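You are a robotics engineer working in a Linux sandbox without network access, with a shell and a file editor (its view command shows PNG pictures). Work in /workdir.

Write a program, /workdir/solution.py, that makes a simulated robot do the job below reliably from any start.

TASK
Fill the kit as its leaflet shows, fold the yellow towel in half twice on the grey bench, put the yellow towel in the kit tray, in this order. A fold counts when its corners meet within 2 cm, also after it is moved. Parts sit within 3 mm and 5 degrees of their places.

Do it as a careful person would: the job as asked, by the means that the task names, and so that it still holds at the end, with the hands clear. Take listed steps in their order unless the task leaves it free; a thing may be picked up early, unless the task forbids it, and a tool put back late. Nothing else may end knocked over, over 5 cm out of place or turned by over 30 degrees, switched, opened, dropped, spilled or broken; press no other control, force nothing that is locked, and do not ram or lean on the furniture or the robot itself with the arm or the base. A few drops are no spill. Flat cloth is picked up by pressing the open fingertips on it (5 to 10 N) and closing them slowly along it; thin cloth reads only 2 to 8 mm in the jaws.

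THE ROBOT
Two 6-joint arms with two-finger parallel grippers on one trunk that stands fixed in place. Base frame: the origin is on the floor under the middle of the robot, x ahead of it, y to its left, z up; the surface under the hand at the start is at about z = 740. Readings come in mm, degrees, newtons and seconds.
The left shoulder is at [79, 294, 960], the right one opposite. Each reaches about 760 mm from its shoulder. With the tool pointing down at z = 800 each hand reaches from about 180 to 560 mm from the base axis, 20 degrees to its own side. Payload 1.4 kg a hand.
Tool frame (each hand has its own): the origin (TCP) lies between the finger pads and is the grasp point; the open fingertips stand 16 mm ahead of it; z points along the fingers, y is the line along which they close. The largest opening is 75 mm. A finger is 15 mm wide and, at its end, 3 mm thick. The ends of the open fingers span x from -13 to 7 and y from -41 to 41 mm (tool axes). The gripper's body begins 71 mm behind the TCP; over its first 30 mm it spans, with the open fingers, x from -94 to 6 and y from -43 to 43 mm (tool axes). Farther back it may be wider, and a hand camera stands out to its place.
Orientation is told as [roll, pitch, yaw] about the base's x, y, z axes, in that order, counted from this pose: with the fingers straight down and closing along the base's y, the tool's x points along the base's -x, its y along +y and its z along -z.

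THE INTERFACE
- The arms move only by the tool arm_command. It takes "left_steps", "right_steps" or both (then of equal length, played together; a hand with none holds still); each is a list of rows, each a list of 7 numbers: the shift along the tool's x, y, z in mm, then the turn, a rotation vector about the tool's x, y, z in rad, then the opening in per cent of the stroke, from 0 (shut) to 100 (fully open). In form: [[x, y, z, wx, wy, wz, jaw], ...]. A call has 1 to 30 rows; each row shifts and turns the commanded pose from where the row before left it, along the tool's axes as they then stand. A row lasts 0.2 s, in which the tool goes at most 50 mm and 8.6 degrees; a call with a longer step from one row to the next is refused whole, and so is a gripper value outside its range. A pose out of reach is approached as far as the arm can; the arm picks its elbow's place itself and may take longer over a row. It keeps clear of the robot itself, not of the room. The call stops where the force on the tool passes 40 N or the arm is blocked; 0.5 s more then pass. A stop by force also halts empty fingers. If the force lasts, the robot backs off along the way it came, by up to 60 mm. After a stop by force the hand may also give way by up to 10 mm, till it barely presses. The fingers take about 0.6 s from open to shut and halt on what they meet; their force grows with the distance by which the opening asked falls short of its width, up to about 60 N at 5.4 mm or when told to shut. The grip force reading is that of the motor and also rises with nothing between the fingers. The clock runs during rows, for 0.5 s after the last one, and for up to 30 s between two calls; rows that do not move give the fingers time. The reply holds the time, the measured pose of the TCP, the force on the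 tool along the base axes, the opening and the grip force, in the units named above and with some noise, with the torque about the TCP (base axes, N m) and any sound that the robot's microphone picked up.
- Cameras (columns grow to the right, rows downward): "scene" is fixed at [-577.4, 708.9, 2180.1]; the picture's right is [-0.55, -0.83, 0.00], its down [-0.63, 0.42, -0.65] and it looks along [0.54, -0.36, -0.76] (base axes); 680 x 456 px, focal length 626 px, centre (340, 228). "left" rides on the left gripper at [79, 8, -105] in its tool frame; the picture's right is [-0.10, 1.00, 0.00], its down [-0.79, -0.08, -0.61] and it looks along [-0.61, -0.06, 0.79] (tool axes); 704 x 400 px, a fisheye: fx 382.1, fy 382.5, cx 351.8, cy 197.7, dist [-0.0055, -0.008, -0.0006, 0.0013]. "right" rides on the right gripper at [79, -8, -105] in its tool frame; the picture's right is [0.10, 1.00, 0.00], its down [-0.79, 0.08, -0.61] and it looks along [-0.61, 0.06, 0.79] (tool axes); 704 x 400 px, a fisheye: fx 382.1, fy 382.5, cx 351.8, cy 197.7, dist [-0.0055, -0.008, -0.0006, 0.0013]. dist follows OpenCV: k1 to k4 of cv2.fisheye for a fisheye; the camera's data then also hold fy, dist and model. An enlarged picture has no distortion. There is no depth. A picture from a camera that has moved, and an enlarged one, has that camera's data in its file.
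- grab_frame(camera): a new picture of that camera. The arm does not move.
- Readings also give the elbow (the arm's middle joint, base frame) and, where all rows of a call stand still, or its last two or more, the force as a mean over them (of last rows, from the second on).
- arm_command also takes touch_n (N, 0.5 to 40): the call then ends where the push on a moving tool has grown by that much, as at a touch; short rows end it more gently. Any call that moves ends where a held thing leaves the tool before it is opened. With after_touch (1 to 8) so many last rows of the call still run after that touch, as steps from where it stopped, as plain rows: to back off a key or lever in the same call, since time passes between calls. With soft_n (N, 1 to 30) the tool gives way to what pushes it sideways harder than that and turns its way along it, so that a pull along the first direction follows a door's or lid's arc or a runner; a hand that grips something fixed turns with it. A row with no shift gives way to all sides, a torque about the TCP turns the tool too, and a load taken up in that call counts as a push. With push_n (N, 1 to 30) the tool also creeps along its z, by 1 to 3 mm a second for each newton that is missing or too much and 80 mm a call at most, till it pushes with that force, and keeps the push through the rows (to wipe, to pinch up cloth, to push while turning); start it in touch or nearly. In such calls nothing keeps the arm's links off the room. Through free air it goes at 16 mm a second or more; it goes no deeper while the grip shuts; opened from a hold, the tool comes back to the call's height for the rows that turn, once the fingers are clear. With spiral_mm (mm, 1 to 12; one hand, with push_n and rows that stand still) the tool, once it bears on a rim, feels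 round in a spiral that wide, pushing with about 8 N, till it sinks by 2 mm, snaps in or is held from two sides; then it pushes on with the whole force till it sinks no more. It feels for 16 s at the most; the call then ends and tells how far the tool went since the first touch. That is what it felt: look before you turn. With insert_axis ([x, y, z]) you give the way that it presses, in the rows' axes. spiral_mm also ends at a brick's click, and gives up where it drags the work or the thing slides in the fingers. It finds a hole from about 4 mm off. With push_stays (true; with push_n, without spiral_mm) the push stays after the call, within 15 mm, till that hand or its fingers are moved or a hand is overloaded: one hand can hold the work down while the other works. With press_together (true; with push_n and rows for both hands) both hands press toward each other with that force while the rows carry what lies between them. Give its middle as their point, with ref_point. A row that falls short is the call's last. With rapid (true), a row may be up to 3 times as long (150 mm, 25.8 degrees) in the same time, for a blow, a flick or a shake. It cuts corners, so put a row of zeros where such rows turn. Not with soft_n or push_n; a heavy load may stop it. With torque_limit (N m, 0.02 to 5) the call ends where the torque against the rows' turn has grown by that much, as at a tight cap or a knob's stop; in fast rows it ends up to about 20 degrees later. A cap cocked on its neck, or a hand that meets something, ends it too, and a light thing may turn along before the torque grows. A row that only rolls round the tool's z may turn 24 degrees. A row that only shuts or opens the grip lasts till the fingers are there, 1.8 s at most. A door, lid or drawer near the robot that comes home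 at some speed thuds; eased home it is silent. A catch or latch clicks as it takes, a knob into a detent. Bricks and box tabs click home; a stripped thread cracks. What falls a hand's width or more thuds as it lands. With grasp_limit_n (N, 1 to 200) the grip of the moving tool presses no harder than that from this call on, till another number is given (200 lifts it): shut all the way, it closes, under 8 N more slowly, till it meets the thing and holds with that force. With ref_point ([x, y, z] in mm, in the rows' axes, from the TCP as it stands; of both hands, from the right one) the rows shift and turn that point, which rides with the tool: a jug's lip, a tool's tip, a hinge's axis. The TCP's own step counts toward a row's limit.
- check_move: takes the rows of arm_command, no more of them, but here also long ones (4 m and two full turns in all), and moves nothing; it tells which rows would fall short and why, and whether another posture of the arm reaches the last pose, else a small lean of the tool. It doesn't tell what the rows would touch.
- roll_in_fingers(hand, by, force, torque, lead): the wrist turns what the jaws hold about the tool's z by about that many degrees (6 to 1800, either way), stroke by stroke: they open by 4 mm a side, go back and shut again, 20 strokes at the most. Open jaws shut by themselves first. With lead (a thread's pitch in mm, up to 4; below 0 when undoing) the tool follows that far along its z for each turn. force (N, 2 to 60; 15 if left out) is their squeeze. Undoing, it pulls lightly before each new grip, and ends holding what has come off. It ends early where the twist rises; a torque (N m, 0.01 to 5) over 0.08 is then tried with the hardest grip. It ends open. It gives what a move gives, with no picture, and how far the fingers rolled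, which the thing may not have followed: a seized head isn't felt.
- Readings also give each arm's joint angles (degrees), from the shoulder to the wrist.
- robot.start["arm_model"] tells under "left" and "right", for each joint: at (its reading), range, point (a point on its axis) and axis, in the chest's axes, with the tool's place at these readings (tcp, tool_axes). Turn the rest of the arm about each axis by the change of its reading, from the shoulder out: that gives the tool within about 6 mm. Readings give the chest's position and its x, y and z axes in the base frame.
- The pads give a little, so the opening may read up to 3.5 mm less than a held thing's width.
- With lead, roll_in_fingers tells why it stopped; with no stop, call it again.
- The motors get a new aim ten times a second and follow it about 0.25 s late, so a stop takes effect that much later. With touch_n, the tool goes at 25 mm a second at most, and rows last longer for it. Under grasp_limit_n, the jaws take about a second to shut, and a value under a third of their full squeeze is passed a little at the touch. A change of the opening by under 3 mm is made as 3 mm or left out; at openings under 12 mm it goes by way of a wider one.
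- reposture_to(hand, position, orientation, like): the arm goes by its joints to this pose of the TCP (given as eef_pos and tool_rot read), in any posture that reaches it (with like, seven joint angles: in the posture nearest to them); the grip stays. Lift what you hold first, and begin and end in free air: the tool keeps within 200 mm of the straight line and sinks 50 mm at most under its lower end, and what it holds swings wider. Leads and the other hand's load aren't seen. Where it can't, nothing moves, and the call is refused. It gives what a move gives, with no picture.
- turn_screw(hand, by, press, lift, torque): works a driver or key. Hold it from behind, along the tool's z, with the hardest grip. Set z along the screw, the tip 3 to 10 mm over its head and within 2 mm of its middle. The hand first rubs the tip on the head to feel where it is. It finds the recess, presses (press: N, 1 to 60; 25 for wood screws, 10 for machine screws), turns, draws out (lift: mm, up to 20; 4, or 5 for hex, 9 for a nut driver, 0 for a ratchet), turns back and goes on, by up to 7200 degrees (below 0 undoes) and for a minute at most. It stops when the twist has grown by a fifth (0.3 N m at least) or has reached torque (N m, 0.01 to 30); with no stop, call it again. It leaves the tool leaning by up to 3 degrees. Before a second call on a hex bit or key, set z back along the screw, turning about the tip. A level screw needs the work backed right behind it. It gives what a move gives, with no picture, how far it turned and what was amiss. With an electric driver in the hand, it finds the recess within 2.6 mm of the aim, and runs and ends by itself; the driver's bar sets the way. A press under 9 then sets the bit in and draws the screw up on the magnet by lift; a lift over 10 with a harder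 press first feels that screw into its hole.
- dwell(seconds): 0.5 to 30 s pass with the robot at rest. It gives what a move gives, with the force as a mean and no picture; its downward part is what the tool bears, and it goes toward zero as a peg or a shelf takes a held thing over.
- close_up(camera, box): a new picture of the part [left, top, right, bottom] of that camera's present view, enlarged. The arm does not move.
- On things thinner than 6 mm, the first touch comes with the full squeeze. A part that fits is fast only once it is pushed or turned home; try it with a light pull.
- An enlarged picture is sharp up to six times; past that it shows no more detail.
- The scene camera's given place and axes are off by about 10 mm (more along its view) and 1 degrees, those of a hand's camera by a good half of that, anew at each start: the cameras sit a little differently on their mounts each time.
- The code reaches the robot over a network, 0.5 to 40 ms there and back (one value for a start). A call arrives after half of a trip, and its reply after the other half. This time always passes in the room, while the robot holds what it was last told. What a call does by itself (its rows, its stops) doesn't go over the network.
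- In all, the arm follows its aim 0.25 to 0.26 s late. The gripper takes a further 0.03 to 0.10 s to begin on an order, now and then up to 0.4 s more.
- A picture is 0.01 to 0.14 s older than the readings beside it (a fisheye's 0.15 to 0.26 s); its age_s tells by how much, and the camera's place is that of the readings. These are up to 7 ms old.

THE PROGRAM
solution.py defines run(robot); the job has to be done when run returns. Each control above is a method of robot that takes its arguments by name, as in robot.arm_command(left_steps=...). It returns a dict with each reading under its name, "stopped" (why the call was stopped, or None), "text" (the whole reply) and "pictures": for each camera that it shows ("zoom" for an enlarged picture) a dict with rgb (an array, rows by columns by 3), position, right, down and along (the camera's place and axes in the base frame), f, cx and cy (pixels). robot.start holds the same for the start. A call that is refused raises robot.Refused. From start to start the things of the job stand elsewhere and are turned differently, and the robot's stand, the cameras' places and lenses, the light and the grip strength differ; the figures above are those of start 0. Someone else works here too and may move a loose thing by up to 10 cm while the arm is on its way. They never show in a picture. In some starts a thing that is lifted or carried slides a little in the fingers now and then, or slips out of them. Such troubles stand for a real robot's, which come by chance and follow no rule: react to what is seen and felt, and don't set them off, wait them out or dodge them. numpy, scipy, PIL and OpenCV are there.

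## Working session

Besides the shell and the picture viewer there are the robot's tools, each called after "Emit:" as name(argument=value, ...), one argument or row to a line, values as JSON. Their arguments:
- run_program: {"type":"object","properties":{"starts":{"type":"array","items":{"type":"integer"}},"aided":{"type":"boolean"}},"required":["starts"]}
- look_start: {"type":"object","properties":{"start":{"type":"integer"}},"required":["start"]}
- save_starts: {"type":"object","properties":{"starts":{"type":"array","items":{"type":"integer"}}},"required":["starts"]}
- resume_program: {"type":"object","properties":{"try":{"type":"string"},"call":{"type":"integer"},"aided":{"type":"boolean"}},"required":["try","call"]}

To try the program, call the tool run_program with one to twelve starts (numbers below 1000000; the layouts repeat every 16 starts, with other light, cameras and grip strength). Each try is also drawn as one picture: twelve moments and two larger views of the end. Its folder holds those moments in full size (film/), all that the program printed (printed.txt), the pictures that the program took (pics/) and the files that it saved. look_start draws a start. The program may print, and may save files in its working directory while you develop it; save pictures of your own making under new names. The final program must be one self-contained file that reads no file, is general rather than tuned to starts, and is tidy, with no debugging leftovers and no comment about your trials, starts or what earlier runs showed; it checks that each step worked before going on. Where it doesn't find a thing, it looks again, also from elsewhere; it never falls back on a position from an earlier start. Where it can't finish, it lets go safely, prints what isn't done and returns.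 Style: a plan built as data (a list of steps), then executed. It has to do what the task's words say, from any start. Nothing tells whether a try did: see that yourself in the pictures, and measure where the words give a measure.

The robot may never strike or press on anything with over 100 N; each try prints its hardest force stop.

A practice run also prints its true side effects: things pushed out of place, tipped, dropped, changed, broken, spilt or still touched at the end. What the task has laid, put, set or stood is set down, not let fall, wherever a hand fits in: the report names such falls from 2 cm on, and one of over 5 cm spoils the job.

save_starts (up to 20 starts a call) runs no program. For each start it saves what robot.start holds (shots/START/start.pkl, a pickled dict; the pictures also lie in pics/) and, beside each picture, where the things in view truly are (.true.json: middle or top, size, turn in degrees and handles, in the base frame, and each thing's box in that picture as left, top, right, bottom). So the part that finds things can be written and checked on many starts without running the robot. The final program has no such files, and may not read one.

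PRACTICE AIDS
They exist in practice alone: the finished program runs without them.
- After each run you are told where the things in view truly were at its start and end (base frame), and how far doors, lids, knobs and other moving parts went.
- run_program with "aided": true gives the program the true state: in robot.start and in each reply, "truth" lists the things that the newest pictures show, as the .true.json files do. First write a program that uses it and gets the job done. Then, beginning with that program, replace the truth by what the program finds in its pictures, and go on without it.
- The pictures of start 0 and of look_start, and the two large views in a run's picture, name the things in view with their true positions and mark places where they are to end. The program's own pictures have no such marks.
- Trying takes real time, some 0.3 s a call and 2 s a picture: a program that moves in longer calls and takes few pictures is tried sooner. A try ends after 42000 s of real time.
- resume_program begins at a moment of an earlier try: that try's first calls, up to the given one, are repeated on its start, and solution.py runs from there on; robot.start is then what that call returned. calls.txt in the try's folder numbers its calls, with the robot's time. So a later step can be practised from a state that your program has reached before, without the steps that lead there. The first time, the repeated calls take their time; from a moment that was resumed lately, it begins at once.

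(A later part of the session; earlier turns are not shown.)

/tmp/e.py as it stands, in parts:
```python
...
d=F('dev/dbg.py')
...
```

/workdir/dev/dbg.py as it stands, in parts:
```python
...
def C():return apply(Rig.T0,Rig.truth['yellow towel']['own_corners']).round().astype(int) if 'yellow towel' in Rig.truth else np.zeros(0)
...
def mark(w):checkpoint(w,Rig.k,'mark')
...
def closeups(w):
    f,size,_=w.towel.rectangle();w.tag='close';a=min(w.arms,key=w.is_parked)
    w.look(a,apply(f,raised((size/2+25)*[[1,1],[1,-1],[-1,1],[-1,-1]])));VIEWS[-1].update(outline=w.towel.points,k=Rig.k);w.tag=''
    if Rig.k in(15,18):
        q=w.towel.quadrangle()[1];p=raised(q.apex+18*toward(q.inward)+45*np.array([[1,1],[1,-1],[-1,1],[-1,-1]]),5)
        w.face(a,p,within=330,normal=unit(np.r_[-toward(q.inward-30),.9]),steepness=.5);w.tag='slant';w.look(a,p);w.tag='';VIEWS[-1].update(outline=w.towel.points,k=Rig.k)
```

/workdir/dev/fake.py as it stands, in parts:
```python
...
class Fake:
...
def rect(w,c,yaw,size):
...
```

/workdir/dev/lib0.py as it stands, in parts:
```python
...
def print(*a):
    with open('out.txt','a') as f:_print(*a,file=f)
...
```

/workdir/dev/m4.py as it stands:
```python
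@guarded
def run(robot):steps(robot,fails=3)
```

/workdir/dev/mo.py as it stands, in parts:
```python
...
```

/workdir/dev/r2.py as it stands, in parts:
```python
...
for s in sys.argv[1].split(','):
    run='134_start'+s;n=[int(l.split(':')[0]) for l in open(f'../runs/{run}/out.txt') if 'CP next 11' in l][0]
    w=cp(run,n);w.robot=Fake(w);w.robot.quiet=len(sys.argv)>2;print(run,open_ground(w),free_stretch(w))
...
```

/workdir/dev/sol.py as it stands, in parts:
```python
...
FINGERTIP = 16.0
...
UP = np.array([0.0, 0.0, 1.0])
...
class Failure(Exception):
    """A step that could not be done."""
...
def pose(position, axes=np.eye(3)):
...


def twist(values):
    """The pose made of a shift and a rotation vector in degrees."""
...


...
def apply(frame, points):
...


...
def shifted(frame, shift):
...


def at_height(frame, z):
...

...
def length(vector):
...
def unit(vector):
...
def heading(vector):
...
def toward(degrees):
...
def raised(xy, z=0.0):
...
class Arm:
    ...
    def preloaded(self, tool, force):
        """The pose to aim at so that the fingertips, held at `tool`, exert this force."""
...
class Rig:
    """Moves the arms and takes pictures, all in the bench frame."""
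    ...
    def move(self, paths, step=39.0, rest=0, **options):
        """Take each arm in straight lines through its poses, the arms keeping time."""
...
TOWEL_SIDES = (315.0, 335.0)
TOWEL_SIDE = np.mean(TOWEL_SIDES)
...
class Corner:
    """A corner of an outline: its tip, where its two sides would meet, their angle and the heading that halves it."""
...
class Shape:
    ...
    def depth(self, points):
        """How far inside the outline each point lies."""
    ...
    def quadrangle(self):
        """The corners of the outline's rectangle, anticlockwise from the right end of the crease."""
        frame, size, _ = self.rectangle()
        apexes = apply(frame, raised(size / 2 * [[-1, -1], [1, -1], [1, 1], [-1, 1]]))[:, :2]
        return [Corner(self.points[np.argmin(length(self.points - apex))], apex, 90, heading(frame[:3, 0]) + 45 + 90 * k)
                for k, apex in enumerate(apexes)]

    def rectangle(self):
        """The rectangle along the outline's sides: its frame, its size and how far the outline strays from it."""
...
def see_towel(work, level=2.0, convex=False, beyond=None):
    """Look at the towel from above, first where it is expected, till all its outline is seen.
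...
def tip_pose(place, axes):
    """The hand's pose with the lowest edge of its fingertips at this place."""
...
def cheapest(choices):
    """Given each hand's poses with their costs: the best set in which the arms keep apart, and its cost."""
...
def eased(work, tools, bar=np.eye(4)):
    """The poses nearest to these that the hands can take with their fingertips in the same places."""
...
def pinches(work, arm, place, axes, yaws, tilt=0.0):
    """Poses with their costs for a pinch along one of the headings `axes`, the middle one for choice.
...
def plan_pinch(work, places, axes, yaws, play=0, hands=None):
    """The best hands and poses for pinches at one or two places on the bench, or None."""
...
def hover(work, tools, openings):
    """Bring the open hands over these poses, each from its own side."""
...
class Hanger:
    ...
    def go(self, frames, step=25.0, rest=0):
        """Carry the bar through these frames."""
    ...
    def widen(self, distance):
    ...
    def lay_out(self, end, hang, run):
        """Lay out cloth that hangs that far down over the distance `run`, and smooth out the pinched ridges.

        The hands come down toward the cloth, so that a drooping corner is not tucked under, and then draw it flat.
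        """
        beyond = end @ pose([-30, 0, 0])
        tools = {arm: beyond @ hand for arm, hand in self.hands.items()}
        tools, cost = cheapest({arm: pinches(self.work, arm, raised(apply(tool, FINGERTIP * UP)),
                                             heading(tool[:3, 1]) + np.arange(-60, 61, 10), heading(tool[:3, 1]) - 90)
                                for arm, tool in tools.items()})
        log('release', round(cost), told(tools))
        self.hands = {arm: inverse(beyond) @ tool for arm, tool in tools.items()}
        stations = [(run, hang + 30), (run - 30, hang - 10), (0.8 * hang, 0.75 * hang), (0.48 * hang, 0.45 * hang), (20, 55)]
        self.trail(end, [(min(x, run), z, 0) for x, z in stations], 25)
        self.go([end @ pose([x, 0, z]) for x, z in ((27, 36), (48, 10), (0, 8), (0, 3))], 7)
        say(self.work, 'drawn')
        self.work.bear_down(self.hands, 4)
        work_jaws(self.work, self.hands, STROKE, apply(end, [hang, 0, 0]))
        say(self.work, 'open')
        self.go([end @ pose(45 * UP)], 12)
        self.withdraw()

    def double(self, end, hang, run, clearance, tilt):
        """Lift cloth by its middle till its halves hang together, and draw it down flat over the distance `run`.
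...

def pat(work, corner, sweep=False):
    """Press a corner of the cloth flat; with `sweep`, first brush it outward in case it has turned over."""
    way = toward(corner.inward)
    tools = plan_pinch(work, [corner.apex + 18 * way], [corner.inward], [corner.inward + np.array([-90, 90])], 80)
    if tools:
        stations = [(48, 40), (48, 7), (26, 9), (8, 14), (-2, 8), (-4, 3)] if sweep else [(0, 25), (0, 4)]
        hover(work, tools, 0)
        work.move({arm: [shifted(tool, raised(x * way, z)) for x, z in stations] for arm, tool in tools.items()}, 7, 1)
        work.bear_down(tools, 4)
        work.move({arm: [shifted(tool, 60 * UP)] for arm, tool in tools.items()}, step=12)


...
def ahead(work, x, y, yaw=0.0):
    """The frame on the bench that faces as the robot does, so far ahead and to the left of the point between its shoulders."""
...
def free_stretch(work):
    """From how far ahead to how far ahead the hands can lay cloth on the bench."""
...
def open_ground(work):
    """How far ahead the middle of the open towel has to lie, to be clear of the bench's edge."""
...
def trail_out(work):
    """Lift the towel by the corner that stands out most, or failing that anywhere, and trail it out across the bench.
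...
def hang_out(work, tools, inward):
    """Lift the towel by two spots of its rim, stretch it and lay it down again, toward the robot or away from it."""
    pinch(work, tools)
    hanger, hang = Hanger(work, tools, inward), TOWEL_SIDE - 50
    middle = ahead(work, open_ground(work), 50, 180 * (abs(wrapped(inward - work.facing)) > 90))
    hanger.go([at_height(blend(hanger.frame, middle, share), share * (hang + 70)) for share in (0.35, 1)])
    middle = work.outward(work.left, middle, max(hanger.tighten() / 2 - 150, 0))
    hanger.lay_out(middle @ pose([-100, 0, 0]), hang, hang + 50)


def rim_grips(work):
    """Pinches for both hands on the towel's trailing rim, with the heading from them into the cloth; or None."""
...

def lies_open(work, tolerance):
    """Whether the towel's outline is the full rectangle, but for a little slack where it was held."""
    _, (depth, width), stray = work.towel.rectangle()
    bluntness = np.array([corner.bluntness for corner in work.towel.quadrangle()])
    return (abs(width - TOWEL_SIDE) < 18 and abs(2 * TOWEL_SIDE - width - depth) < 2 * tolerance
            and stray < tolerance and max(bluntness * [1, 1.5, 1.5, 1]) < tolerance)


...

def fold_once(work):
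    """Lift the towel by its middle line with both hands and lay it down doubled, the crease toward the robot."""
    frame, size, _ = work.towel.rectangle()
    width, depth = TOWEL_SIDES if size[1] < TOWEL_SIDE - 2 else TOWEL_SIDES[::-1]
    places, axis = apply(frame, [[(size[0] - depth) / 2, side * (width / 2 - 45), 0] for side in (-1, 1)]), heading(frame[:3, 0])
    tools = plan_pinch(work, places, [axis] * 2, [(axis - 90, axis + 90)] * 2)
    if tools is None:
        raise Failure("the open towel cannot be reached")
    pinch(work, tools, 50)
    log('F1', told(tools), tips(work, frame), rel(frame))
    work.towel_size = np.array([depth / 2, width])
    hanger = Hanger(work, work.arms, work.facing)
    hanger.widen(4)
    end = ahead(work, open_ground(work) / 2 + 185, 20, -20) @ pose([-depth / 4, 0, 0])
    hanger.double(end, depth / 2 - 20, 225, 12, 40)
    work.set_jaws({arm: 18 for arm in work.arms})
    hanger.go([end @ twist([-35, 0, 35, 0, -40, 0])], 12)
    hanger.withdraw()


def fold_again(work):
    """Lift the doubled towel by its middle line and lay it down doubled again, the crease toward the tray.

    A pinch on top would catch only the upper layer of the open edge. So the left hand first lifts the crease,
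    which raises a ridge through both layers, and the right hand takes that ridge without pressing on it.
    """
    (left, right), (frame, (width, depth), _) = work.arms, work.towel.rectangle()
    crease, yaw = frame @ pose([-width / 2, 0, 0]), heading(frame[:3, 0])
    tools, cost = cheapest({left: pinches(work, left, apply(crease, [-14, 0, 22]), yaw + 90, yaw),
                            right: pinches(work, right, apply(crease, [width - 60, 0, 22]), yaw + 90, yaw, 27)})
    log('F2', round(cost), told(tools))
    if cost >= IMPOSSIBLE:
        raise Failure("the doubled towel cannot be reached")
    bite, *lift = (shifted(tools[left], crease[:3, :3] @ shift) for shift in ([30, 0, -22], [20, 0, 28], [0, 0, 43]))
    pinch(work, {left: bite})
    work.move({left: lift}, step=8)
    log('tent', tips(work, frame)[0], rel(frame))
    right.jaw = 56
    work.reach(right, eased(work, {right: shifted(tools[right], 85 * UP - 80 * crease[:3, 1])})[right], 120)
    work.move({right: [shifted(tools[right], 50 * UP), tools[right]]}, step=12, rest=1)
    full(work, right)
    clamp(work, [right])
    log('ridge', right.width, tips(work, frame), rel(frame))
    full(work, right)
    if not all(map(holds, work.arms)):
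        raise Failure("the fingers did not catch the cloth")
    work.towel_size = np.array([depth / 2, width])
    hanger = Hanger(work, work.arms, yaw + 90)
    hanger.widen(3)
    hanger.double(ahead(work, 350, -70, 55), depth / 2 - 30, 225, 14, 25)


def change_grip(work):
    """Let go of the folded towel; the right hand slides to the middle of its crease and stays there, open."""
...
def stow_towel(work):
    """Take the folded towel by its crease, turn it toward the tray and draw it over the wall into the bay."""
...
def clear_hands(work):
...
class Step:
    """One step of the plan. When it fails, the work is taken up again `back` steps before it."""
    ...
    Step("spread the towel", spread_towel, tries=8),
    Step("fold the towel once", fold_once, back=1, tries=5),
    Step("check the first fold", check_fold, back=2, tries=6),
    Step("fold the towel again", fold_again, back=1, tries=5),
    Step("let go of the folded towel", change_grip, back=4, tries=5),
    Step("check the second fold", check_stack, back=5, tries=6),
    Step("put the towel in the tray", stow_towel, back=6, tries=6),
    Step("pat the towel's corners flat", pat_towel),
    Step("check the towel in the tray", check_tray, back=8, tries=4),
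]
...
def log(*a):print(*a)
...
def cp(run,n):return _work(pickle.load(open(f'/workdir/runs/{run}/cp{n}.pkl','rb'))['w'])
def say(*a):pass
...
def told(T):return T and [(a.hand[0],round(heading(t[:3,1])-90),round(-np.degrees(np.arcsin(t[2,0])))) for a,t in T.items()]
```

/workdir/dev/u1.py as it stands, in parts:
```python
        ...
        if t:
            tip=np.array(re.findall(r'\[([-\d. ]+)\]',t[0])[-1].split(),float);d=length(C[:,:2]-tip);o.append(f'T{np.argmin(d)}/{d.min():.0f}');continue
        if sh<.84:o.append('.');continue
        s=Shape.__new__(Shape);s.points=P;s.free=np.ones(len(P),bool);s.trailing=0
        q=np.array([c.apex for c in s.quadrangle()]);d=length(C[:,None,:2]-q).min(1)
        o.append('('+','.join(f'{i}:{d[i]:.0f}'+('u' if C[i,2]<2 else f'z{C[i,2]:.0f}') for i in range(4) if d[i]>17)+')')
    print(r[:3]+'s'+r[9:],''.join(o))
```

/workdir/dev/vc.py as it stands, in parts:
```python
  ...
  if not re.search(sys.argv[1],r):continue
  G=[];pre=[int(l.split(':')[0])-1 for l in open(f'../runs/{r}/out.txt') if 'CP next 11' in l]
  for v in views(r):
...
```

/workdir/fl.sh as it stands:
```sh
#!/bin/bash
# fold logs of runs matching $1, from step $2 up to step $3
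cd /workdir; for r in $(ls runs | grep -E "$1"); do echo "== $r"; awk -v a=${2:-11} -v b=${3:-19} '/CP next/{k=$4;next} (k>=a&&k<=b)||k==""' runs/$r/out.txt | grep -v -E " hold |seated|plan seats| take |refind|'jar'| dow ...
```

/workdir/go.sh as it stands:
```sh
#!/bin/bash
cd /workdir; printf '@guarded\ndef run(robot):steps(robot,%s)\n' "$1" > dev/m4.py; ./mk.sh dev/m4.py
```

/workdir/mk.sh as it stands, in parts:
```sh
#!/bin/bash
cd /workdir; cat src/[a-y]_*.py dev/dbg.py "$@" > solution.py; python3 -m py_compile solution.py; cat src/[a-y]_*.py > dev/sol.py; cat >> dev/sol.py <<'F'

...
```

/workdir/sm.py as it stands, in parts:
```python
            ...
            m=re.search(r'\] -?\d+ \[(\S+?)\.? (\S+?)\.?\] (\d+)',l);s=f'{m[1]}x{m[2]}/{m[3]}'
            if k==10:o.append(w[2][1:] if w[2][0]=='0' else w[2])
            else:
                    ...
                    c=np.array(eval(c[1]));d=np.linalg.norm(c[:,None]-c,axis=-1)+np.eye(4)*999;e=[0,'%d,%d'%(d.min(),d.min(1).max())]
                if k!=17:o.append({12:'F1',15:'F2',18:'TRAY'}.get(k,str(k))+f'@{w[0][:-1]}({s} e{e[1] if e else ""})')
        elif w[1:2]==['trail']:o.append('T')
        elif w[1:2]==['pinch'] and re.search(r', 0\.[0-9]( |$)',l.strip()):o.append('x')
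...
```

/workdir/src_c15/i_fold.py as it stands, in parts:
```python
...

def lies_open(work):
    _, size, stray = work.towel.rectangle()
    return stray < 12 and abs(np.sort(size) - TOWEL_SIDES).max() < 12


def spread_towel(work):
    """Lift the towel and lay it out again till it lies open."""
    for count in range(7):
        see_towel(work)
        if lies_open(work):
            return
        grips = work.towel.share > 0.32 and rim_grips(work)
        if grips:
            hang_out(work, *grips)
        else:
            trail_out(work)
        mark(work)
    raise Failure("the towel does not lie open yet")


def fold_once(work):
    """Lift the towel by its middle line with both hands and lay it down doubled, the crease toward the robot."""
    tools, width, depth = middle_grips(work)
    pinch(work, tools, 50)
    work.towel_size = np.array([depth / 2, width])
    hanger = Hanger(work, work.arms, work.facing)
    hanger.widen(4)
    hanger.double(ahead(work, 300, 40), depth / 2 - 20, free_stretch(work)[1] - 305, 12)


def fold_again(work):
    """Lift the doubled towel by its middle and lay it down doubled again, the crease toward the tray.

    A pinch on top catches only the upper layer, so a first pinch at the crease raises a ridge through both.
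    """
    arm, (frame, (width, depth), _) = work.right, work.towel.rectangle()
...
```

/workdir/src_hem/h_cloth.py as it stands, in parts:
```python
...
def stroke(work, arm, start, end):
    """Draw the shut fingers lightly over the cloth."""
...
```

```bash
cd /workdir/dev && grep -h ' trail' ../runs/13[1-4]_start0/out.txt | head; python3 - <<'EOF'
s=open('u1.py').read()
s=s.replace("""tip=np.array(re.findall(r'\\[([-\\d. ]+)\\]',t[0])[-1].split(),float);""","""tip=P[np.argmax(length(P-P.mean(0)))];""")
open('u1.py','w').write(s)
EOF
python3 u1.py '^13[1-4]'
```

```text
200: trail ['left', [-91.1, 355.4]]
277: trail ['left', [3.3, -116.7]]
317: trail ['left', [94.7, -99.9]]
333: trail ['left', [-64.2, 247.3]]
206: trail ['l', -71, 0] [137.3 349.9] 199
227: trail ['l', 45, 0] [46.2 172.5] 135
170: trail ['l', 49, 0] [-100.6 389.] -41
191: trail ['l', 75, 0] [141.7 317.6] 165
240: trail ['l', -36, 0] [-98.4 196.1] -126
176: trail ['l', -41, 0] [122.4 371.5] 229
131s0 T3/38..T0/122.T3/6T3/14...(3:44u)
131s1 T3/13T0/89...T3/69...(2:31z5)T2/671T0/4...(0:20u).
131s10 T3/10.......
131s11 T3/7...T0/5......T1/7T3/104..
131s12 T3/21..
131s13 T3/10..(3:66z8)...T0/2T1/10...T0/2T3/33.T3/78.
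131s14 T3/30.T3/65.(3:26u)..T3/141..().....
131s15 T3/17.T0/95T1/39.T0/81.(3:25z4)..T2/95T2/91....T1/5.....
131s3 T3/18...T3/56....
131s4 T3/7..(1:30z18,2:27z4)..T0/3..
131s6 T3/3..T1/15...(0:19z11,1:36z3)..
131s7 T3/17.T3/83..T1/113..T0/7.....T1/195.....
132s0 T3/38T0/90
132s1 T3/12..
132s10 T3/5..(1:46u,2:20u)
132s11 T3/7.
132s12 T3/19.
132s13 
132s14 T3/27.
132s15 T3/16..
132s3 T3/18..
132s4 T3/7..
132s6 T3/5..
132s7 
133s0 T3/38T0/79.T3/11......(3:27u).(2:75z9).
133s1 T3/8.(1:85u,3:26u).(3:26u)(3:31u)(3:25u)(3:27u)(2:17u,3:25u)(0:48z20,3:40u)T2/50T0/4T0/7.
133s10 T3/7..(3:18z7).()
133s11 T3/9...T2/7...(0:33z6,1:34z4)(2:20u)()()(0:25z4)(2:22z6)
133s12 T3/18..(1:40u)(1:61z4)(1:22u)
133s13 T3/11..(0:34u,1:23z4)(1:56u)(0:19u,1:32u)(2:20z16,3:26z15)(0:21u,1:22u)(1:26u,2:31z7)(0:17z3,1:23u)(2:29z17)(0:19z3)()(0:18z2,1:20u)
133s14 T3/27.(0:18u).(0:21u,3:20u).(3:23u).(3:19u)..(0:37u,3:42u)(0:20u,2:18u,3:19u).
133s15 T3/17.......(3:19u)(3:27u)(3:27u)(3:27u)(3:46u)(3:28u)
133s3 T3/16...T0/30......
133s4 T3/8...()()
133s6 T3/6......(0:23u,2:69u,3:47u)(0:86z2,3:40u)(1:29z7,2:23u,3:34u)(0:27u,3:33u)(1:21z6)(3:31u)(1:21z8,3:32u)
133s7 T3/18..(1:20z8,2:24u,3:54u)(0:30u,3:39u)(2:23u,3:30u)(0:35z2,3:35u)(2:25u)(0:17u,3:35u)(1:25z6,3:28u)(0:24z11,3:31u)(1:30z8,2:22u)()(2:26u)
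134s0 T3/38T0/106..(3:47z4)(1:20z4,2:54z5,3:48z4)(0:22u,3:38z6).(3:39z4)(3:31u)(3:29u)....
134s1 T3/8..(0:26u,1:58u)(1:20z14)()..T3/149...(0:86u,1:20z8)(3:45u)(3:26u)(1:59u,3:29u)(1:40u,3:29u)(1:29u,3:23u)(1:25u,3:34u)(3:30u)(0:38u,3:31u)(3:26u).
134s10 T3/4..(1:41u,3:39u)(3:27u)....
134s11 T3/7.(1:30z6,3:26u)(3:17u).......(3:23z16)(1:31u,3:19z17)()(3:26z17)(3:24z18)(1:25u,3:27z17)(3:24z19)(1:23u,3:31z19)
134s12 T3/18...(2:22u,3:27u)(3:31u)()..T1/147...(3:25u)(0:20z3,3:25u)(3:34u)(3:33u)(2:48z3,3:37u)(3:28u)(3:31u)(3:25u).
134s13 T3/11..()..T0/147...(1:53u)(1:39u,3:29u)(1:41u)(1:25u,3:27u)(1:27u)(1:26u)(1:58z6,2:37z4)(1:21z12,2:31u)(1:82z2,2:23u).
134s14 T3/28.()(0:18z12)().....().
134s15 T3/16..(1:17z3)..T0/153........(1:42u)(0:28u,1:32u,3:22z12)(1:26u)..
134s3 T3/18.(1:26z11,2:19u,3:29u)(3:25u).
134s4 T3/8.(1:21z11)(3:38u)()......(1:23z17)....(1:19z9)().
134s6 T3/4..()....
134s7 T3/19...(3:97z2)T1/5T1/4..()()()...
```

```bash
cd /workdir/dev && python3 - <<'EOF'
s=open('u1.py').read()
s=s.replace("sh<.84","sh<.72").replace("q=np.array([c.apex for c in s.quadrangle()]);d=length(C[:,None,:2]-q).min(1)","d=s.depth(C[:,:2])").replace("if d[i]>17","if d[i]>8").replace("o.append(f'T{np.argmin(d)}/{d.min():.0f}')","o.append('T')")
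s=s.replace("""o.append('('+','.join(""","""o.append('|'+' '.join(""").replace("+')')",")")
open('u1.py','w').write(s)
EOF
python3 u1.py '^13[467]'
```

```text
134s0 TT..|3:21z4|3:23z4|3:21z6|2:12u 3:21z6|3:21z4|3:13u|....
134s1 T.|0:54u 1:16u|||..T...|0:13u|3:10u||1:24u 3:9u|1:21u 3:10u|1:9u 3:9u|1:9u 3:11u|3:13u|3:9u|3:11u.
134s10 T..|1:23u 3:18u|3:13u....
134s11 T|0:93u 3:9u|3:9u|3:11u......|||1:12u||||1:10u||1:10u
134s12 T..|0:10u|||..T...|3:10u|3:10u|3:9u|3:10u|3:11u|3:9u|3:14u|3:8u.
134s13 T..|..T...|1:21u|1:13u 3:11u||3:13u|1:13u||1:13z6||1:49z2 2:12u.
134s14 T.|||.....|.
134s15 T..|..T........|||1:9u..
134s3 T.||3:8u.
134s4 T.||3:21u|......|....||.
134s6 T..|....
134s7 T...|3:43z2TT..|||...
136s0 TT........|||....
136s1 T...||||||3:16u...
136s10 T..|..T..T.T..||||||
136s11 T.||0:17z4||..TT.T.|2:10u 3:30z4|2:9u 3:25z4|3:10u||3:11u|3:9u|....
136s12 T.|0:42u|1:10u|1:18z10|1:13u|1:16z12..|0:28u|2:46z5||||||||||3:37u
136s13 TT..|||0:12z4|0:10u|.|0:17z5|||||||||
136s14 T..||||||..|3:12u||2:27z2|||||||
136s15 T.||||||....
136s3 T...|||||0:18z2|||||2:13u|||||.
136s4 T.|0:97u|3:8u|3:9u|3:10u...|3:13u..|0:12u 3:8u||||
136s6 T|0:108u||||||||||0:9z17|||....
136s7 T.||....
137s0 T..|1:10z24 3:17z8|....
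137s1 T..||||..TT..|||||||3:11z25|3:10z13||3:15z11
137s10 T.|||||....
137s11 T..|.|||....
137s12 T.||3:10u|||..TT.|3:9z14||3:9z14|||3:13z18|3:11z16|||3:10z15..
137s13 T..|....
137s14 T..|3:58u|....
137s15 T.|3:12u|3:36z2|3:16u|3:11u....
137s3 T........|3:20u|3:11u||||||||||3:27z11
137s4 T.|||||||||3:26u.||....
137s6 T...|1:11u|1:11u||||1:11u||0:9z2 1:10u|1:9u 2:10u 3:9u|1:9u..TTTTT..
137s7 
```

```bash
cd /workdir && ls runs/136_start14 | grep -v '^cp' ; grep -n -A20 'def lay_out' runs/136_start14/*.py | cut -c1-190; grep -n "CP next" runs/136_start14/out.txt | head -14; sed -n '/^26[0-9]/,/^300/p' runs/136_start14/out.txt | head -30 | cut -c1-170
```

```text
calls.txt
film
film.png
out.txt
pics
printed.txt
solution.py
views.pkl
1925:    def lay_out(self, end, hang, run):
1926-        """Lay out cloth that hangs that far down over the distance `run`, and smooth out the pinched ridges.
1927-
1928-        The hands come down toward the cloth, so that a drooping corner is not tucked under, and then draw it flat.
1929-        """
1930-        beyond = end @ pose([-30, 0, 0])
1931-        tools = {arm: beyond @ hand for arm, hand in self.hands.items()}
1932-        tools, cost = cheapest({arm: pinches(self.work, arm, raised(apply(tool, FINGERTIP * UP)),
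1933-                                             heading(tool[:3, 1]) + np.arange(-60, 61, 10), heading(tool[:3, 1]) - 90)
1934-                                for arm, tool in tools.items()})
1935-        log('release', round(cost), told(tools))
1936-        self.hands = {arm: inverse(beyond) @ tool for arm, tool in tools.items()}
1937-        stations = [(run, hang + 30), (run - 30, hang - 10), (0.8 * hang, 0.75 * hang), (0.48 * hang, 0.45 * hang), (20, 55)]
1938-        self.trail(end, [(min(x, run), z, 0) for x, z in stations], 25)
1939-        self.widen(-16)
1940-        self.go([end @ pose([30, 0, 36]), end @ pose([60, 0, 3])], 7)
1941-        self.work.bear_down(self.hands, 4)
1942-        work_jaws(self.work, self.hands, STROKE, apply(end, [hang, 0, 0]))
1943-        say(self.work, 'open')
1944-        self.work.move({arm: [shifted(arm.aim, end[:3, :3] @ [-62, 9 * side, 0])] for arm, side in self.sides.items()}, 7, 1)
1945-        self.work.move({arm: [shifted(arm.tool, 40 * UP)] for arm in self.hands}, 10)
1:7: CP next 4 find_leaflet t 14.7 11
3:11: CP next 5 read_leaflet t 19.0 15
4:18: CP next 6 find_parts t 38.9 32
23:77: CP next 7 fill_pockets t 117.2 110
50:177: CP next 8 fill_pockets t 269.3 242
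59:181: CP next 9 check_kit t 278.8 248
62:193: CP next 10 make_room t 303.4 269
72:213: CP next 10 mark t 359.9 360
85:237: CP next 10 mark t 428.5 495
97:264: CP next 10 mark t 508.1 605
109:289: CP next 10 mark t 578.5 713
121:314: CP next 10 mark t 654.0 835
133:343: CP next 10 mark t 743.9 1024
144:368: CP next 10 mark t 816.8 1140
261: drawn 74.9/0.0N z44 74.9/0.0N z43 [[134,-64,4],[-136,-44,10],[-161,283,1],[140,258,14]]
263: free 0.0/42.6N z109 0.0/42.3N z110 [[134,-64,4],[-136,-44,10],[-161,283,1],[140,258,14]]
264: CP next 10 mark t 508.1 605
269: shape 0.9 [-9. 107.] -3 [297. 328.] 26 [26, 0, 7, -3] [[134,-64,4],[-136,-44,10],[-161,283,1],[140,258,14]]
269: pair [95. -25. 107. 230.] 255 177 ['r', 52, 9, 'l', -58, 6]
276: STOP stopped in row 10 right hand: the held thing left the tool; the commanded pose is now the measured one
277: pinch 'r', 58, 0.2, 0.3, 2.3 'l', 58, 0.1, 0.4, 3.1
279: taut 274.29 253.76
279: release 37 ['r', 57, 15, 'l', -53, 9]
280: hung 3.1/10.7N z307 2.3/12.8N z308 [[-221,-40,275],[-277,-43,76],[-263,263,58],[-227,239,294]]
281: laid 3.1/10.9N z55 2.3/13.1N z55 [[81,-41,25],[-146,-69,7],[-170,260,1],[72,239,39]]
284: open 74.5/0.0N z4 74.5/0.0N z3 [[110,-62,1],[-105,-118,8],[-175,206,1],[87,270,13]]
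286: drawn 74.9/0.0N z42 74.5/0.1N z37 [[186,-40,2],[-52,-117,8],[-146,200,1],[150,274,13]]
288: free 0.0/38.1N z108 0.0/42.5N z107 [[186,-40,2],[-52,-117,8],[-146,200,1],[150,274,13]]
289: CP next 10 mark t 578.5 713
294: shape 0.89 [42. 80.] -164 [302. 328.] 37 [[186,-40,2],[-52,-117,8],[-146,200,1],[150,274,13]]
294: pair [-101. 173. -32. -70.] 253 16 ['l', 71, 0, 'r', -39, 0]
301: pinch 'l', 58, 0.7, -0.2, 5.1 'r', 58, -1.1, -0.2, 12.5
302: wad 10.1
304: taut 266.60 254.17
304: release 36 ['l', 56, 0, 'r', -55, 0]
305: hung 2.7/11.0N z301 9.8/31.0N z300 [[225,-37,53],[211,-38,285],[225,252,286],[240,278,83]]
306: laid 2.7/10.1N z54 9.4/29.2N z53 [[143,-47,7],[-103,-44,42],[-91,251,34],[140,267,13]]
309: open 74.9/0.1N z2 74.9/0.1N z0 [[131,-71,5],[-121,-71,5],[-92,260,3],[141,246,13]]
311: drawn 74.9/0.1N z40 74.9/0.1N z38 [[73,-111,6],[-189,-78,6],[-157,232,2],[135,199,13]]
313: free 0.0/41.5N z107 0.0/38.5N z107 [[73,-111,6],[-189,-78,6],[-157,232,2],[135,199,13]]
314: CP next 10 mark t 654.0 835
317: shape 0.87 [-30. 69.] -8 [282. 330.] 17 [3, 13, 6, 13] [[73,-111,6],[-189,-78,6],[-157,232,2],[135,199,13]]
317: pair [41. -69. 98. 177.] 253 167 ['r', 42, 0, 'l', -68, 9]
324: pinch 'r', 58, 0.0, 0.0, 0.0 'l', 58, -0.3, 0.4, 3.1
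```

```bash
cd /workdir/dev && cat fake.py; cat > r5.py <<'EOF'
exec(open('sol.py').read());exec(open('fake.py').read())
import sys,time
for s in sys.argv[1].split(','):
    run='134_start'+s;n=[int(l.split(':')[0]) for l in open(f'../runs/{run}/out.txt') if 'CP next 11' in l][0]
    w=cp(run,n);print(run,open_ground(w),free_stretch(w));left,right=w.arms
    for x,y in ((340,0),(340,100),(400,0),(400,100),(340,-80)):
      o=[]
      for h in (-20,-35,-50,-65,-80,-95):
        frame=ahead(w,x,y,h);width=157;crease, yaw = frame @ pose([-width / 2, 0, 0]), heading(frame[:3, 0])
        tools, cost = cheapest({left: pinches(w, left, apply(crease, [-14, 0, 22]), yaw + 90, (yaw,yaw+180)),
                            right: pinches(w, right, apply(crease, [width - 60, 0, 22]), yaw + 90, (yaw,yaw+180), 0)})
        o.append(f'{h}:{cost:.0f}'+(str([t[1:] for t in told(tools)]).replace(' ','') if cost<1000 else ''))
      print(x,y,*o)
EOF
python3 r5.py 10
```

```text
# offline kinematic stand-in: exec after sol.py
class Fake:
    class Refused(Exception):pass
    def __init__(s,w):s.w=w;s.tr=[];s.quiet=False;s.c={};s.c0={a:a.command for a in w.arms}
    def arm_command(s,**k):
        w=s.w;r={'stopped':None,'text':''};P={}
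        n=max(len(k.get(a.hand+'_steps',[])) for a in w.arms)
        for a in w.arms:
            t=a.read_tool;c=s.c.setdefault(a,s.c0[a]);L=[]
            for row in k.get(a.hand+'_steps',[[0]*6+[a.jaw/.75]]*n):
                s.c[a]=c=c@pose(row[:3],turn(np.array(row[3:6])));t=c if apply(a.true_pose(c),16*UP)[2]>-4 else t;L.append(t)
            P[a]=a.true_pose(np.array(L))
            r[a.hand+'_eef_pos']=t[:3,3];r[a.hand+'_tool_rot']=Rotation.from_matrix(t[:3,:3]@FINGERS_DOWN).as_euler('xyz',degrees=True);r[a.hand+'_width']=max(row[6]*.75,0 if k.get('grasp_limit_n')==200 else 4);r[a.hand+'_grip_force']=20*(row[6]<5)
        ap=np.diag(arms_apart(*P.items())).min()
        s.tr.append(P)
        if not s.quiet:print(n,'apart %.0f'%ap,*[f"| {apply(P[a][-1],16*UP).round().astype(int)} {told({a:P[a][-1]})[0][1:]} sl {a.slack(P[a]).min():.0f} rm {hand_room(w,a,P[a]).min():.0f}" for a in w.arms])
        return r
def say(w,t,*a):print('--',t)
def rel(*a):return ''
def snap(*a):pass
def full(*a):pass
def C():return np.zeros(0)
SETTLE=[]
def lying_end(w,g,*a):return g
def see_towel(*a,**k):pass
def rect(w,c,yaw,size):
    cells=grid([-400,-500],[500,800],CELL);l=apply(inverse(pose(raised(c),yawed(yaw))),raised(cells))
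    w.towel=Shape((abs(l[...,:2])<np.array(size)/2).all(-1),cells[0,0],yaw,False,cells[...,0]>9999)
def tips(*a):return ['','']
def peek(*a):pass
Rig.look=lambda *a,**k:None
134_start10 360 (255, 550)
340 0 -20:1096 -35:70[(-35,33),(-35,-21)] -50:73[(-50,33),(-50,-21)] -65:78[(-65,24),(-65,-30)] -80:83[(-80,21),(-80,-30)] -95:81[(85,-30),(85,21)]
340 100 -20:1153 -35:1134 -50:77[(-50,27),(-50,-27)] -65:81[(-65,21),(-65,-30)] -80:82[(-260,-30),(-260,21)] -95:79[(85,-30),(85,24)]
400 0 -20:1093 -35:87[(-35,51),(-215,12)] -50:76[(-50,45),(-50,-12)] -65:79[(-65,24),(-65,-30)] -80:83[(-80,21),(-80,-30)] -95:82[(85,-30),(85,21)]
400 100 -20:1164 -35:1189 -50:1194 -65:91[(-65,9),(-245,54)] -80:85[(-80,21),(-260,39)] -95:77[(85,-30),(85,21)]
340 -80 -20:1095 -35:68[(-35,30),(-35,-24)] -50:69[(-50,33),(-50,-21)] -65:74[(-65,30),(-65,-24)] -80:81[(-80,24),(-80,-27)] -95:83[(-95,39),(85,21)]
```

```bash
cd /workdir/dev && python3 vt.py '^137_start(0|10|12|6)$' snap 6 0.42 0,30; cd ..; ./fl.sh '^137_start(0|10|6)$' 13 14
```

```text
== 137_start0
294: F2 49 ['l',-20,12,'r',-20,0]
300: pinch 'l',6.2
301: tent [-99 2 65] [[44,119,11],[35,-108,22],[38,-113,1],[43,116,8]]
305: pinch 'r',13.0
306: wad 5.0
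306: ridge 5.0 [[-99,2,64],[20,-3,18]] [[43,116,11],[36,-90,22],[42,-83,1],[41,114,8]]
309: hung 5.2/12.7N z141 5.0/33.2N z137 [188,111,31] [[-12,-30,2],[-4,-2,4],[-48,-59,17]] SPREAD 78
310: laid 5.3/13.3N z9 5.2/33.9N z16 [[112,-23,10],[51,-37,1],[106,-37,1],[110,-29,10]]
314: slid 5.2/12.6N z15 32.0/0.1N z17 [[113,-19,10],[53,-40,1],[108,-35,1],[111,-26,10]]
317: alone 0.7/0.0N z123 32.0/0.1N z17 [54,-40,1] [[54,6,0],[59,21,10],[57,15,10]] SPREAD 63
== 137_start10
344: F2 57 ['l',-17,18,'r',-17,0]
350: pinch 'l',4.8
351: tent [-94 1 64] [[40,-132,2],[34,-122,1],[43,135,1],[43,125,4]]
355: pinch 'r',4.6
355: ridge 4.6 [[-94,1,64],[12,-1,16]] [[46,-111,2],[38,-101,1],[42,124,1],[42,116,5]]
358: hung 4.4/10.1N z149 4.6/10.9N z147 [169,247,20] [[9,-6,1],[16,-28,12],[17,3,16]] SPREAD 34
359: laid 4.6/10.8N z12 4.8/11.8N z10 [125,126,1] [[-14,34,0],[3,15,0],[-4,6,4]] SPREAD 37
363: slid 4.4/10.0N z14 31.5/0.0N z20 [125,128,1] [[-15,34,0],[4,16,0],[-3,6,4]] SPREAD 37
366: alone 0.0/2.5N z122 31.5/0.0N z20 [125,128,1] [[-15,34,0],[4,16,0],[-3,6,4]] SPREAD 37
== 137_start6
545: F2 47 ['l',-21,12,'r',-21,0]
551: pinch 'l',6.8
552: tent [-98 0 66] [[43,126,2],[41,-114,1],[39,-122,1],[45,121,1]]
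556: pinch 'r',15.2
557: wad 12.3
557: ridge 12.3 [[-98,0,65],[20,-3,17]] [[42,123,2],[42,-99,1],[39,-113,1],[43,118,1]]
560: hung 6.6/7.4N z140 12.1/30.1N z137 [142,241,1] [[-3,24,0],[41,34,20],[2,12,32]] SPREAD 57
561: laid 6.6/7.6N z11 11.9/30.0N z7 [105,202,1] [[4,1,0],[-9,-43,4],[6,-36,6]] SPREAD 46
565: slid 6.4/6.5N z16 32.1/0.0N z20 [102,203,1] [[3,1,0],[-9,-44,5],[6,-37,8]] SPREAD 47
568: alone 0.0/1.7N z125 32.1/0.1N z20 [102,202,1] [[3,1,0],[-9,-43,4],[6,-36,7]] SPREAD 46
```

View /workdir/dev/v.png

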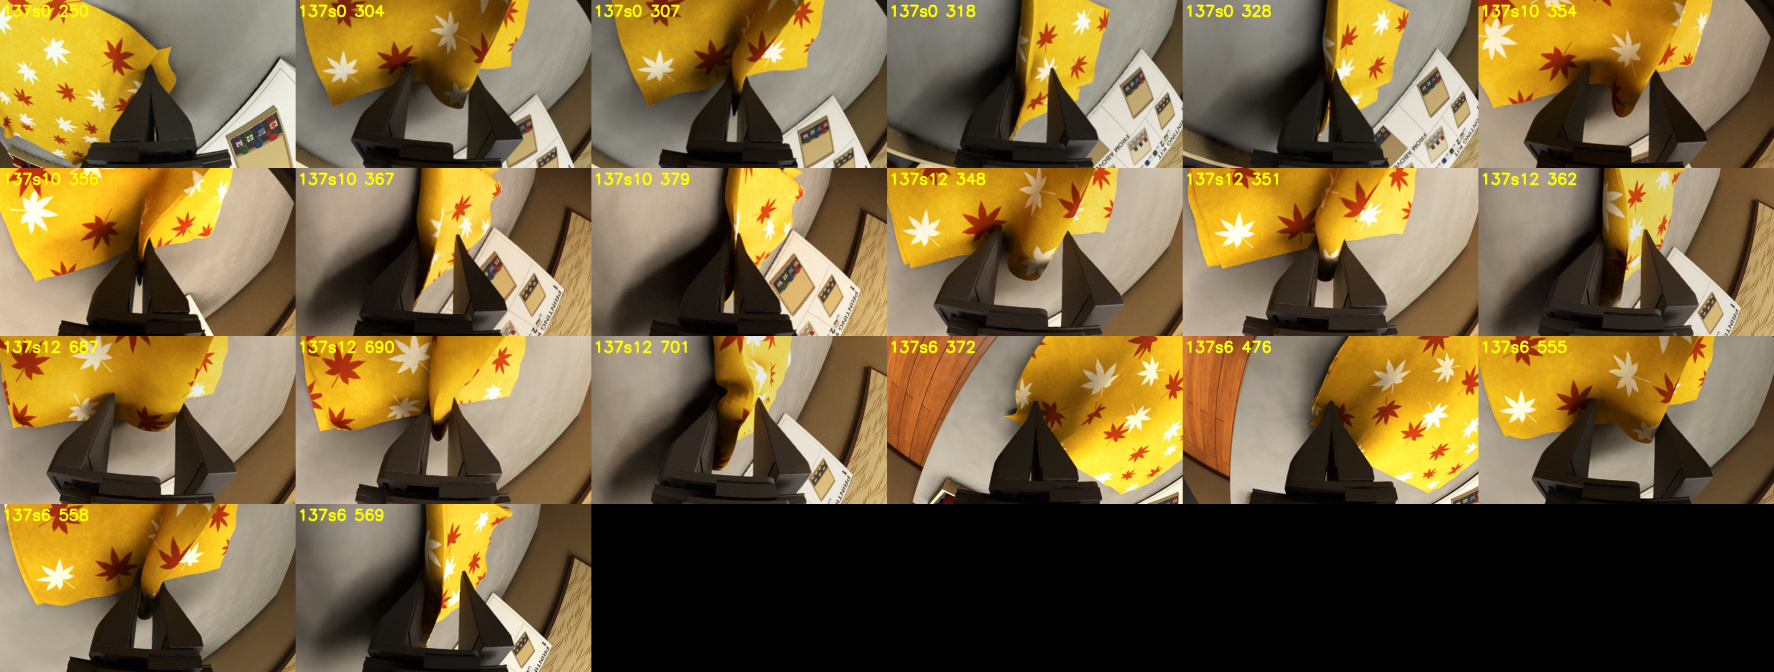

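```bash
cd /workdir && rm -rf src_c17 && cp -r src src_c17 && ./ed <<'EOF'
h=F('h')
h.sub('''        The hands come down toward the cloth, so that a drooping corner is not tucked under, and then draw it flat.''','''        tools = {arm: beyond @ hand''','''        The hands come down toward the cloth, so that a drooping corner is not tucked under; that leaves a pleat.
        """
        beyond = end @ pose([40, 0, 0])
''')
h.rep('''        self.go([end @ pose([x, 0, z]) for x, z in ((27, 36), (48, 10), (0, 8), (0, 3))], 7)
        say(self.work, 'drawn')
''','''        self.widen(-16)
        self.go([end @ pose([30, 0, 36]), end @ pose([60, 0, 3])], 7)
''')
h.rep('''def pat(work, corner, sweep=False):''','''def stroke(work, tools, arm, shift):
    """Draw this hand's shut fingertips lightly over the cloth while the other hand pins it down."""
    pressed = {other: other.preloaded(tool, (-3.5 if other is arm else -9) * UP) for other, tool in tools.items()}
    work.move({other: [shifted(tool, 2 * UP), pressed[other]] for other, tool in tools.items()}, step=6, rest=1)
    end = eased(work, {arm: shifted(tools[arm], raised(shift))})[arm]
    end = tip_pose(raised(apply(end, FINGERTIP * UP)), end[:3, :3])
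    work.move({arm: [arm.preloaded(end, -3 * UP), shifted(end, 25 * UP)]}, step=8, rest=1)
    say(work, 'stroked')


def smooth(work, first, second):
    """Stroke two opposite corners of the open towel outward; the first takes up all slack between them."""
    way, slack = unit(first - second), max(np.hypot(*TOWEL_SIDES) - length(first - second), 0)
    axis = heading(way)
    tools = plan_pinch(work, [first - 42 * way, second + 42 * way], [axis] * 2, [(axis - 90, axis + 90)] * 2, 60)
    if tools is None:
        raise Failure("the towel's corners cannot be reached")
    log('smooth', told(tools), round(slack))
    one, other = tools
    hover(work, tools, 0)
    work.move({arm: [shifted(tool, 15 * UP)] for arm, tool in tools.items()}, step=20, rest=1)
    stroke(work, tools, one, (slack + 50) * way)
    tools[one] = eased(work, {one: shifted(tools[one], raised((slack - 10) * way))})[one]
    work.move({one: [shifted(tools[one], 20 * UP)]}, step=20, rest=1)
    stroke(work, tools, other, -55 * way)
    work.move({arm: [at_height(arm.aim, 90)] for arm in tools}, step=20)


def pat(work, corner, sweep=False):''')
g=F('g')
g.rep('''        return [Corner(self.points[np.argmin(length(self.points - apex))], apex, 90, heading(frame[:3, 0]) + 45 + 90 * k)
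                for k, apex in enumerate(apexes)]
''','''        return [Corner(self.points[np.argmin(self.points @ toward(inward))], apex, 90, inward)
                for apex, inward in zip(apexes, heading(frame[:3, 0]) + np.arange(45, 360, 90))]
''')
i=F('i')
i.rep("hanger.lay_out(middle @ pose([-100, 0, 0])","hanger.lay_out(middle @ pose([-85, 0, 0])")
i.sub('def lies_open(','def fold_once(','''def lies_open(work):
    """Whether all four corners of the towel lie out, whatever pleats are left where it was held."""
    tips = np.array([corner.tip for corner in work.towel.quadrangle()])
    return work.towel.share > 0.72 and min(length(tips[1] - tips[2]) - 12, length(tips[0] - tips[3])) > TOWEL_SIDE - 42


def spread_towel(work):
    """Lift the towel and lay it out again till it lies open."""
    see_towel(work)
    for _ in range(7):
        grips = work.towel.share > 0.32 and rim_grips(work)
        if grips:
            hang_out(work, *grips)
        else:
            trail_out(work)
        see_towel(work)
        if lies_open(work):
            return
        mark(work)
    raise Failure("the towel does not lie open yet")


def smooth_towel(work):
    """Stroke the open towel flat along both diagonals, and see that its outline is the full rectangle."""
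    for k in (0, 3):
        corners = work.towel.quadrangle()
        smooth(work, corners[k].tip, corners[k - 2].tip)
        see_towel(work)
    _, size, stray = work.towel.rectangle()
    closeups(work)
    if stray > 11 or abs(np.sort(size) - TOWEL_SIDES).max() > 10:
        raise Failure("the towel does not lie flat")


''')
i.rep('''    end = ahead(work, open_ground(work) / 2 + 185, 20, -20) @ pose([-depth / 4, 0, 0])
    hanger.double(end, depth / 2 - 20, 225, 12, 40)
''','''    hanger.double(ahead(work, open_ground(work) / 2 + 115, 30, -20), depth / 2 - 20, 225, 12, 40)
    end = ahead(work, open_ground(work) - 20, 15, -48) @ pose([-depth / 4, 0, 0])
    hanger.go([end @ twist([0, 0, 9, 0, -40, 0])], 10, 1)
    say(work, 'turned')
''')
i.rep("[width - 60, 0, 22]), yaw + 90, yaw, 27)","[width - 55, 0, 18]), yaw + 90, yaw)")
i.rep("right.jaw = 56","right.jaw = 70")
i.rep("shifted(tools[right], 85 * UP - 80 * crease[:3, 1])","shifted(tools[right], 85 * UP + 70 * crease[:3, 0])")
i.rep("[shifted(tools[right], 50 * UP), tools[right]]","[shifted(tools[right], 50 * UP + 25 * crease[:3, 0]), tools[right]]")
i.rep("hanger.double(ahead(work, 350, -70, 55), depth / 2 - 30, 225, 14, 25)","hanger.double(ahead(work, open_ground(work) / 2 + 110, -85, 42), depth / 2 - 30, 225, 14, 40)")
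j=F('j')
j.rep('''    Step("fold the towel once", fold_once, back=1, tries=5),
    Step("check the first fold", check_fold, back=2, tries=6),''','''    Step("smooth the towel", smooth_towel, back=1, tries=12),
    Step("fold the towel once", fold_once, back=2, tries=5),
    Step("check the first fold", check_fold, back=3, tries=6),''')
for a,b in (("change_grip, back=4","change_grip, back=5"),("check_stack, back=5","check_stack, back=6"),("stow_towel, back=6","stow_towel, back=7"),("check_tray, back=8","check_tray, back=9")):j.rep(a,b)
F('dev/dbg.py').rep("if Rig.k in(15,18):","if Rig.k in(16,19):")
EOF
sed -i "s/if k==10:o.append(w\[2\]\[1:\] if w\[2\]\[0\]=='0' else w\[2\])/if k==10:o.append(w[2][1:] if w[2][0]=='0' else w[2])\n            elif k==11:o.append('S'+s)/; s/if k!=17/if k!=18/; s/{12:'F1',15:'F2',18:'TRAY'}/{13:'F1',16:'F2',19:'TRAY'}/" sm.py
./go.sh 'fails=4'; cd dev; cat > r2.py <<'EOF'
exec(open('sol.py').read());exec(open('fake.py').read())
import sys,time
for s in sys.argv[1].split(','):
    run='134_start'+s;n=[int(l.split(':')[0]) for l in open(f'../runs/{run}/out.txt') if 'CP next 11' in l][0]
    w=cp(run,n);w.robot=Fake(w);print(run,open_ground(w),free_stretch(w))
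    if 's' in sys.argv[2]:
      for t in (0,180):
        rect(w,apply(ahead(w,open_ground(w),50,t),[25,0,0])[:2],w.facing+t,(270,335));q=w.towel.quadrangle()
        for k in (0,3):smooth(w,q[k].tip,q[k-2].tip);w.robot.quiet=True;clear_hands(w);w.robot.quiet=False
    if 'f' in sys.argv[2]:
      rect(w,ahead(w,open_ground(w),50)[:2,3],w.facing,(315,335));fold_once(w)
      c=ahead(w,open_ground(w)-20,15,-48);rect(w,c[:2,3],w.facing-48,(157,335));fold_again(w)
      change_grip(w);c=ahead(w,open_ground(w)/2+110,-85,42)@pose([56,0,0]);rect(w,c[:2,3],w.facing+42,(168,157));stow_towel(w)
EOF
python3 r2.py 1 s | cut -c1-110
```

```text
134_start1 360 (255, 550)
smooth [('r', -39, 0), ('l', -39, 9)] 36
19 apart 283 | [146 305  81] (-39, 9) sl 14 rm 10 | [-213 -570  204] (-65, 0) sl 13 rm 10
17 apart 371 | [146 305  81] (-39, 9) sl 18 rm 10 | [ -65 -200   82] (-39, 0) sl 13 rm 10
8 apart 190 | [148 184  54] (-39, 9) sl 10 rm 8 | [-64 -79  54] (-39, 0) sl 42 rm 10
4 apart 192 | [146 184  11] (-39, 9) sl 13 rm 10 | [-68 -81  12] (-39, 0) sl 46 rm 10
11 apart 192 | [146 184  -2] (-39, 9) sl 16 rm 7 | [-68 -83  -4] (-39, 0) sl 50 rm 6
16 apart 193 | [146 184  -2] (-39, 9) sl 17 rm 7 | [-116 -146   28] (-39, 0) sl 43 rm 0
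-- stroked
5 apart 211 | [146 184  -2] (-39, 9) sl 17 rm 7 | [-81 -99  19] (-39, 0) sl 49 rm 10
12 apart 213 | [151 184   8] (-39, 9) sl 16 rm 7 | [ -84 -101   -1] (-39, 0) sl 51 rm 9
13 apart 221 | [186 229  32] (-39, 16) sl 16 rm 9 | [ -84 -101   -1] (-39, 0) sl 51 rm 9
-- stroked
5 apart 256 | [185 229  80] (-39, 16) sl 15 rm 10 | [ -85 -112   77] (-39, 1) sl 40 rm 10
smooth [('l', 39, 0), ('r', 39, 15)] 34
14 apart 545 | [-68 305  82] (39, 0) sl 11 rm 9 | [-213 -570  207] (-65, 0) sl 13 rm 10
22 apart 447 | [-68 305  82] (39, 0) sl 40 rm 10 | [ 149 -199   82] (39, 15) sl 13 rm 10
8 apart 214 | [-62 185  54] (39, 0) sl 41 rm 10 | [148 -80  55] (39, 15) sl 12 rm 10
4 apart 216 | [-67 186  12] (39, 0) sl 48 rm 10 | [146 -80  12] (39, 15) sl 15 rm 10
12 apart 216 | [-68 188  -4] (39, 0) sl 54 rm 6 | [146 -80  -1] (39, 15) sl 18 rm 7
16 apart 226 | [-114  253   28] (39, 0) sl 39 rm 6 | [146 -80  -1] (39, 15) sl 19 rm 7
-- stroked
5 apart 235 | [-80 204  19] (39, 0) sl 44 rm 10 | [146 -80  -1] (39, 15) sl 19 rm 7
13 apart 236 | [-83 205  -1] (39, 0) sl 51 rm 9 | [153 -78   9] (38, 16) sl 18 rm 7
14 apart 244 | [-83 205  -1] (39, 0) sl 51 rm 9 | [ 186 -124   33] (38, 22) sl 18 rm 7
-- stroked
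5 apart 286 | [-83 213  77] (39, 1) sl 41 rm 10 | [ 185 -124   80] (38, 22) sl 22 rm 10
smooth [('l', -39, 0), ('r', -39, 0)] 36
21 apart 541 | [ 95 303  81] (-39, 0) sl 11 rm 9 | [-214 -567  205] (-65, 0) sl 13 rm 10
16 apart 364 | [ 95 303  81] (-39, 0) sl 17 rm 10 | [-115 -200   82] (-39, 0) sl 13 rm 10
8 apart 185 | [ 98 183  53] (-39, 0) sl 16 rm 10 | [-113  -78   54] (-39, 0) sl 45 rm 10
4 apart 187 | [ 96 184  10] (-39, 0) sl 19 rm 10 | [-118  -81   12] (-39, 0) sl 45 rm 10
8 apart 187 | [ 96 184  -3] (-39, 0) sl 24 rm 7 | [-118  -81   -1] (-39, 0) sl 45 rm 9
17 apart 187 | [155 252  31] (-39, 7) sl 21 rm 7 | [-118  -81   -1] (-39, 0) sl 45 rm 9
-- stroked
4 apart 217 | [114 203  18] (-39, 0) sl 16 rm 10 | [-118  -81   -1] (-39, 0) sl 45 rm 9
11 apart 208 | [112 203  -3] (-39, 0) sl 17 rm 7 | [-117  -84   -3] (-39, 0) sl 45 rm 7
12 apart 213 | [112 203  -3] (-39, 0) sl 18 rm 7 | [-147 -122   28] (-39, 0) sl 39 rm 0
-- stroked
6 apart 256 | [106 205  79] (-39, -1) sl 7 rm 5 | [-147 -122   77] (-39, 0) sl 42 rm 10
smooth [('r', 39, 3), ('l', 39, 0)] 34
21 apart 516 | [-221  574  204] (65, 0) sl 12 rm 10 | [  99 -199   81] (39, 3) sl 13 rm 10
13 apart 431 | [-118  305   82] (39, 0) sl 12 rm 10 | [  99 -199   81] (39, 3) sl 22 rm 10
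8 apart 202 | [-112  185   54] (39, 0) sl 44 rm 10 | [ 98 -80  54] (39, 3) sl 5 rm 3
3 apart 204 | [-117  187   12] (39, 0) sl 44 rm 10 | [ 97 -80  11] (39, 3) sl 9 rm 7
7 apart 204 | [-118  187    0] (39, 0) sl 43 rm 9 | [ 96 -80  -2] (39, 3) sl 12 rm 7
17 apart 204 | [-118  187    0] (39, 0) sl 43 rm 9 | [ 154 -147   31] (38, 10) sl 13 rm 7
-- stroked
4 apart 231 | [-118  187    0] (39, 0) sl 43 rm 9 | [112 -98  19] (39, 3) sl 5 rm 3
11 apart 224 | [-118  189   -3] (39, 0) sl 43 rm 6 | [111 -99  -2] (39, 3) sl 6 rm 4
12 apart 237 | [-146  229   27] (39, 0) sl 32 rm 7 | [111 -99  -2] (39, 3) sl 7 rm 5
-- stroked
6 apart 280 | [-146  229   77] (39, 0) sl 35 rm 10 | [  89 -110   61] (39, -3) sl -6 rm -8
```

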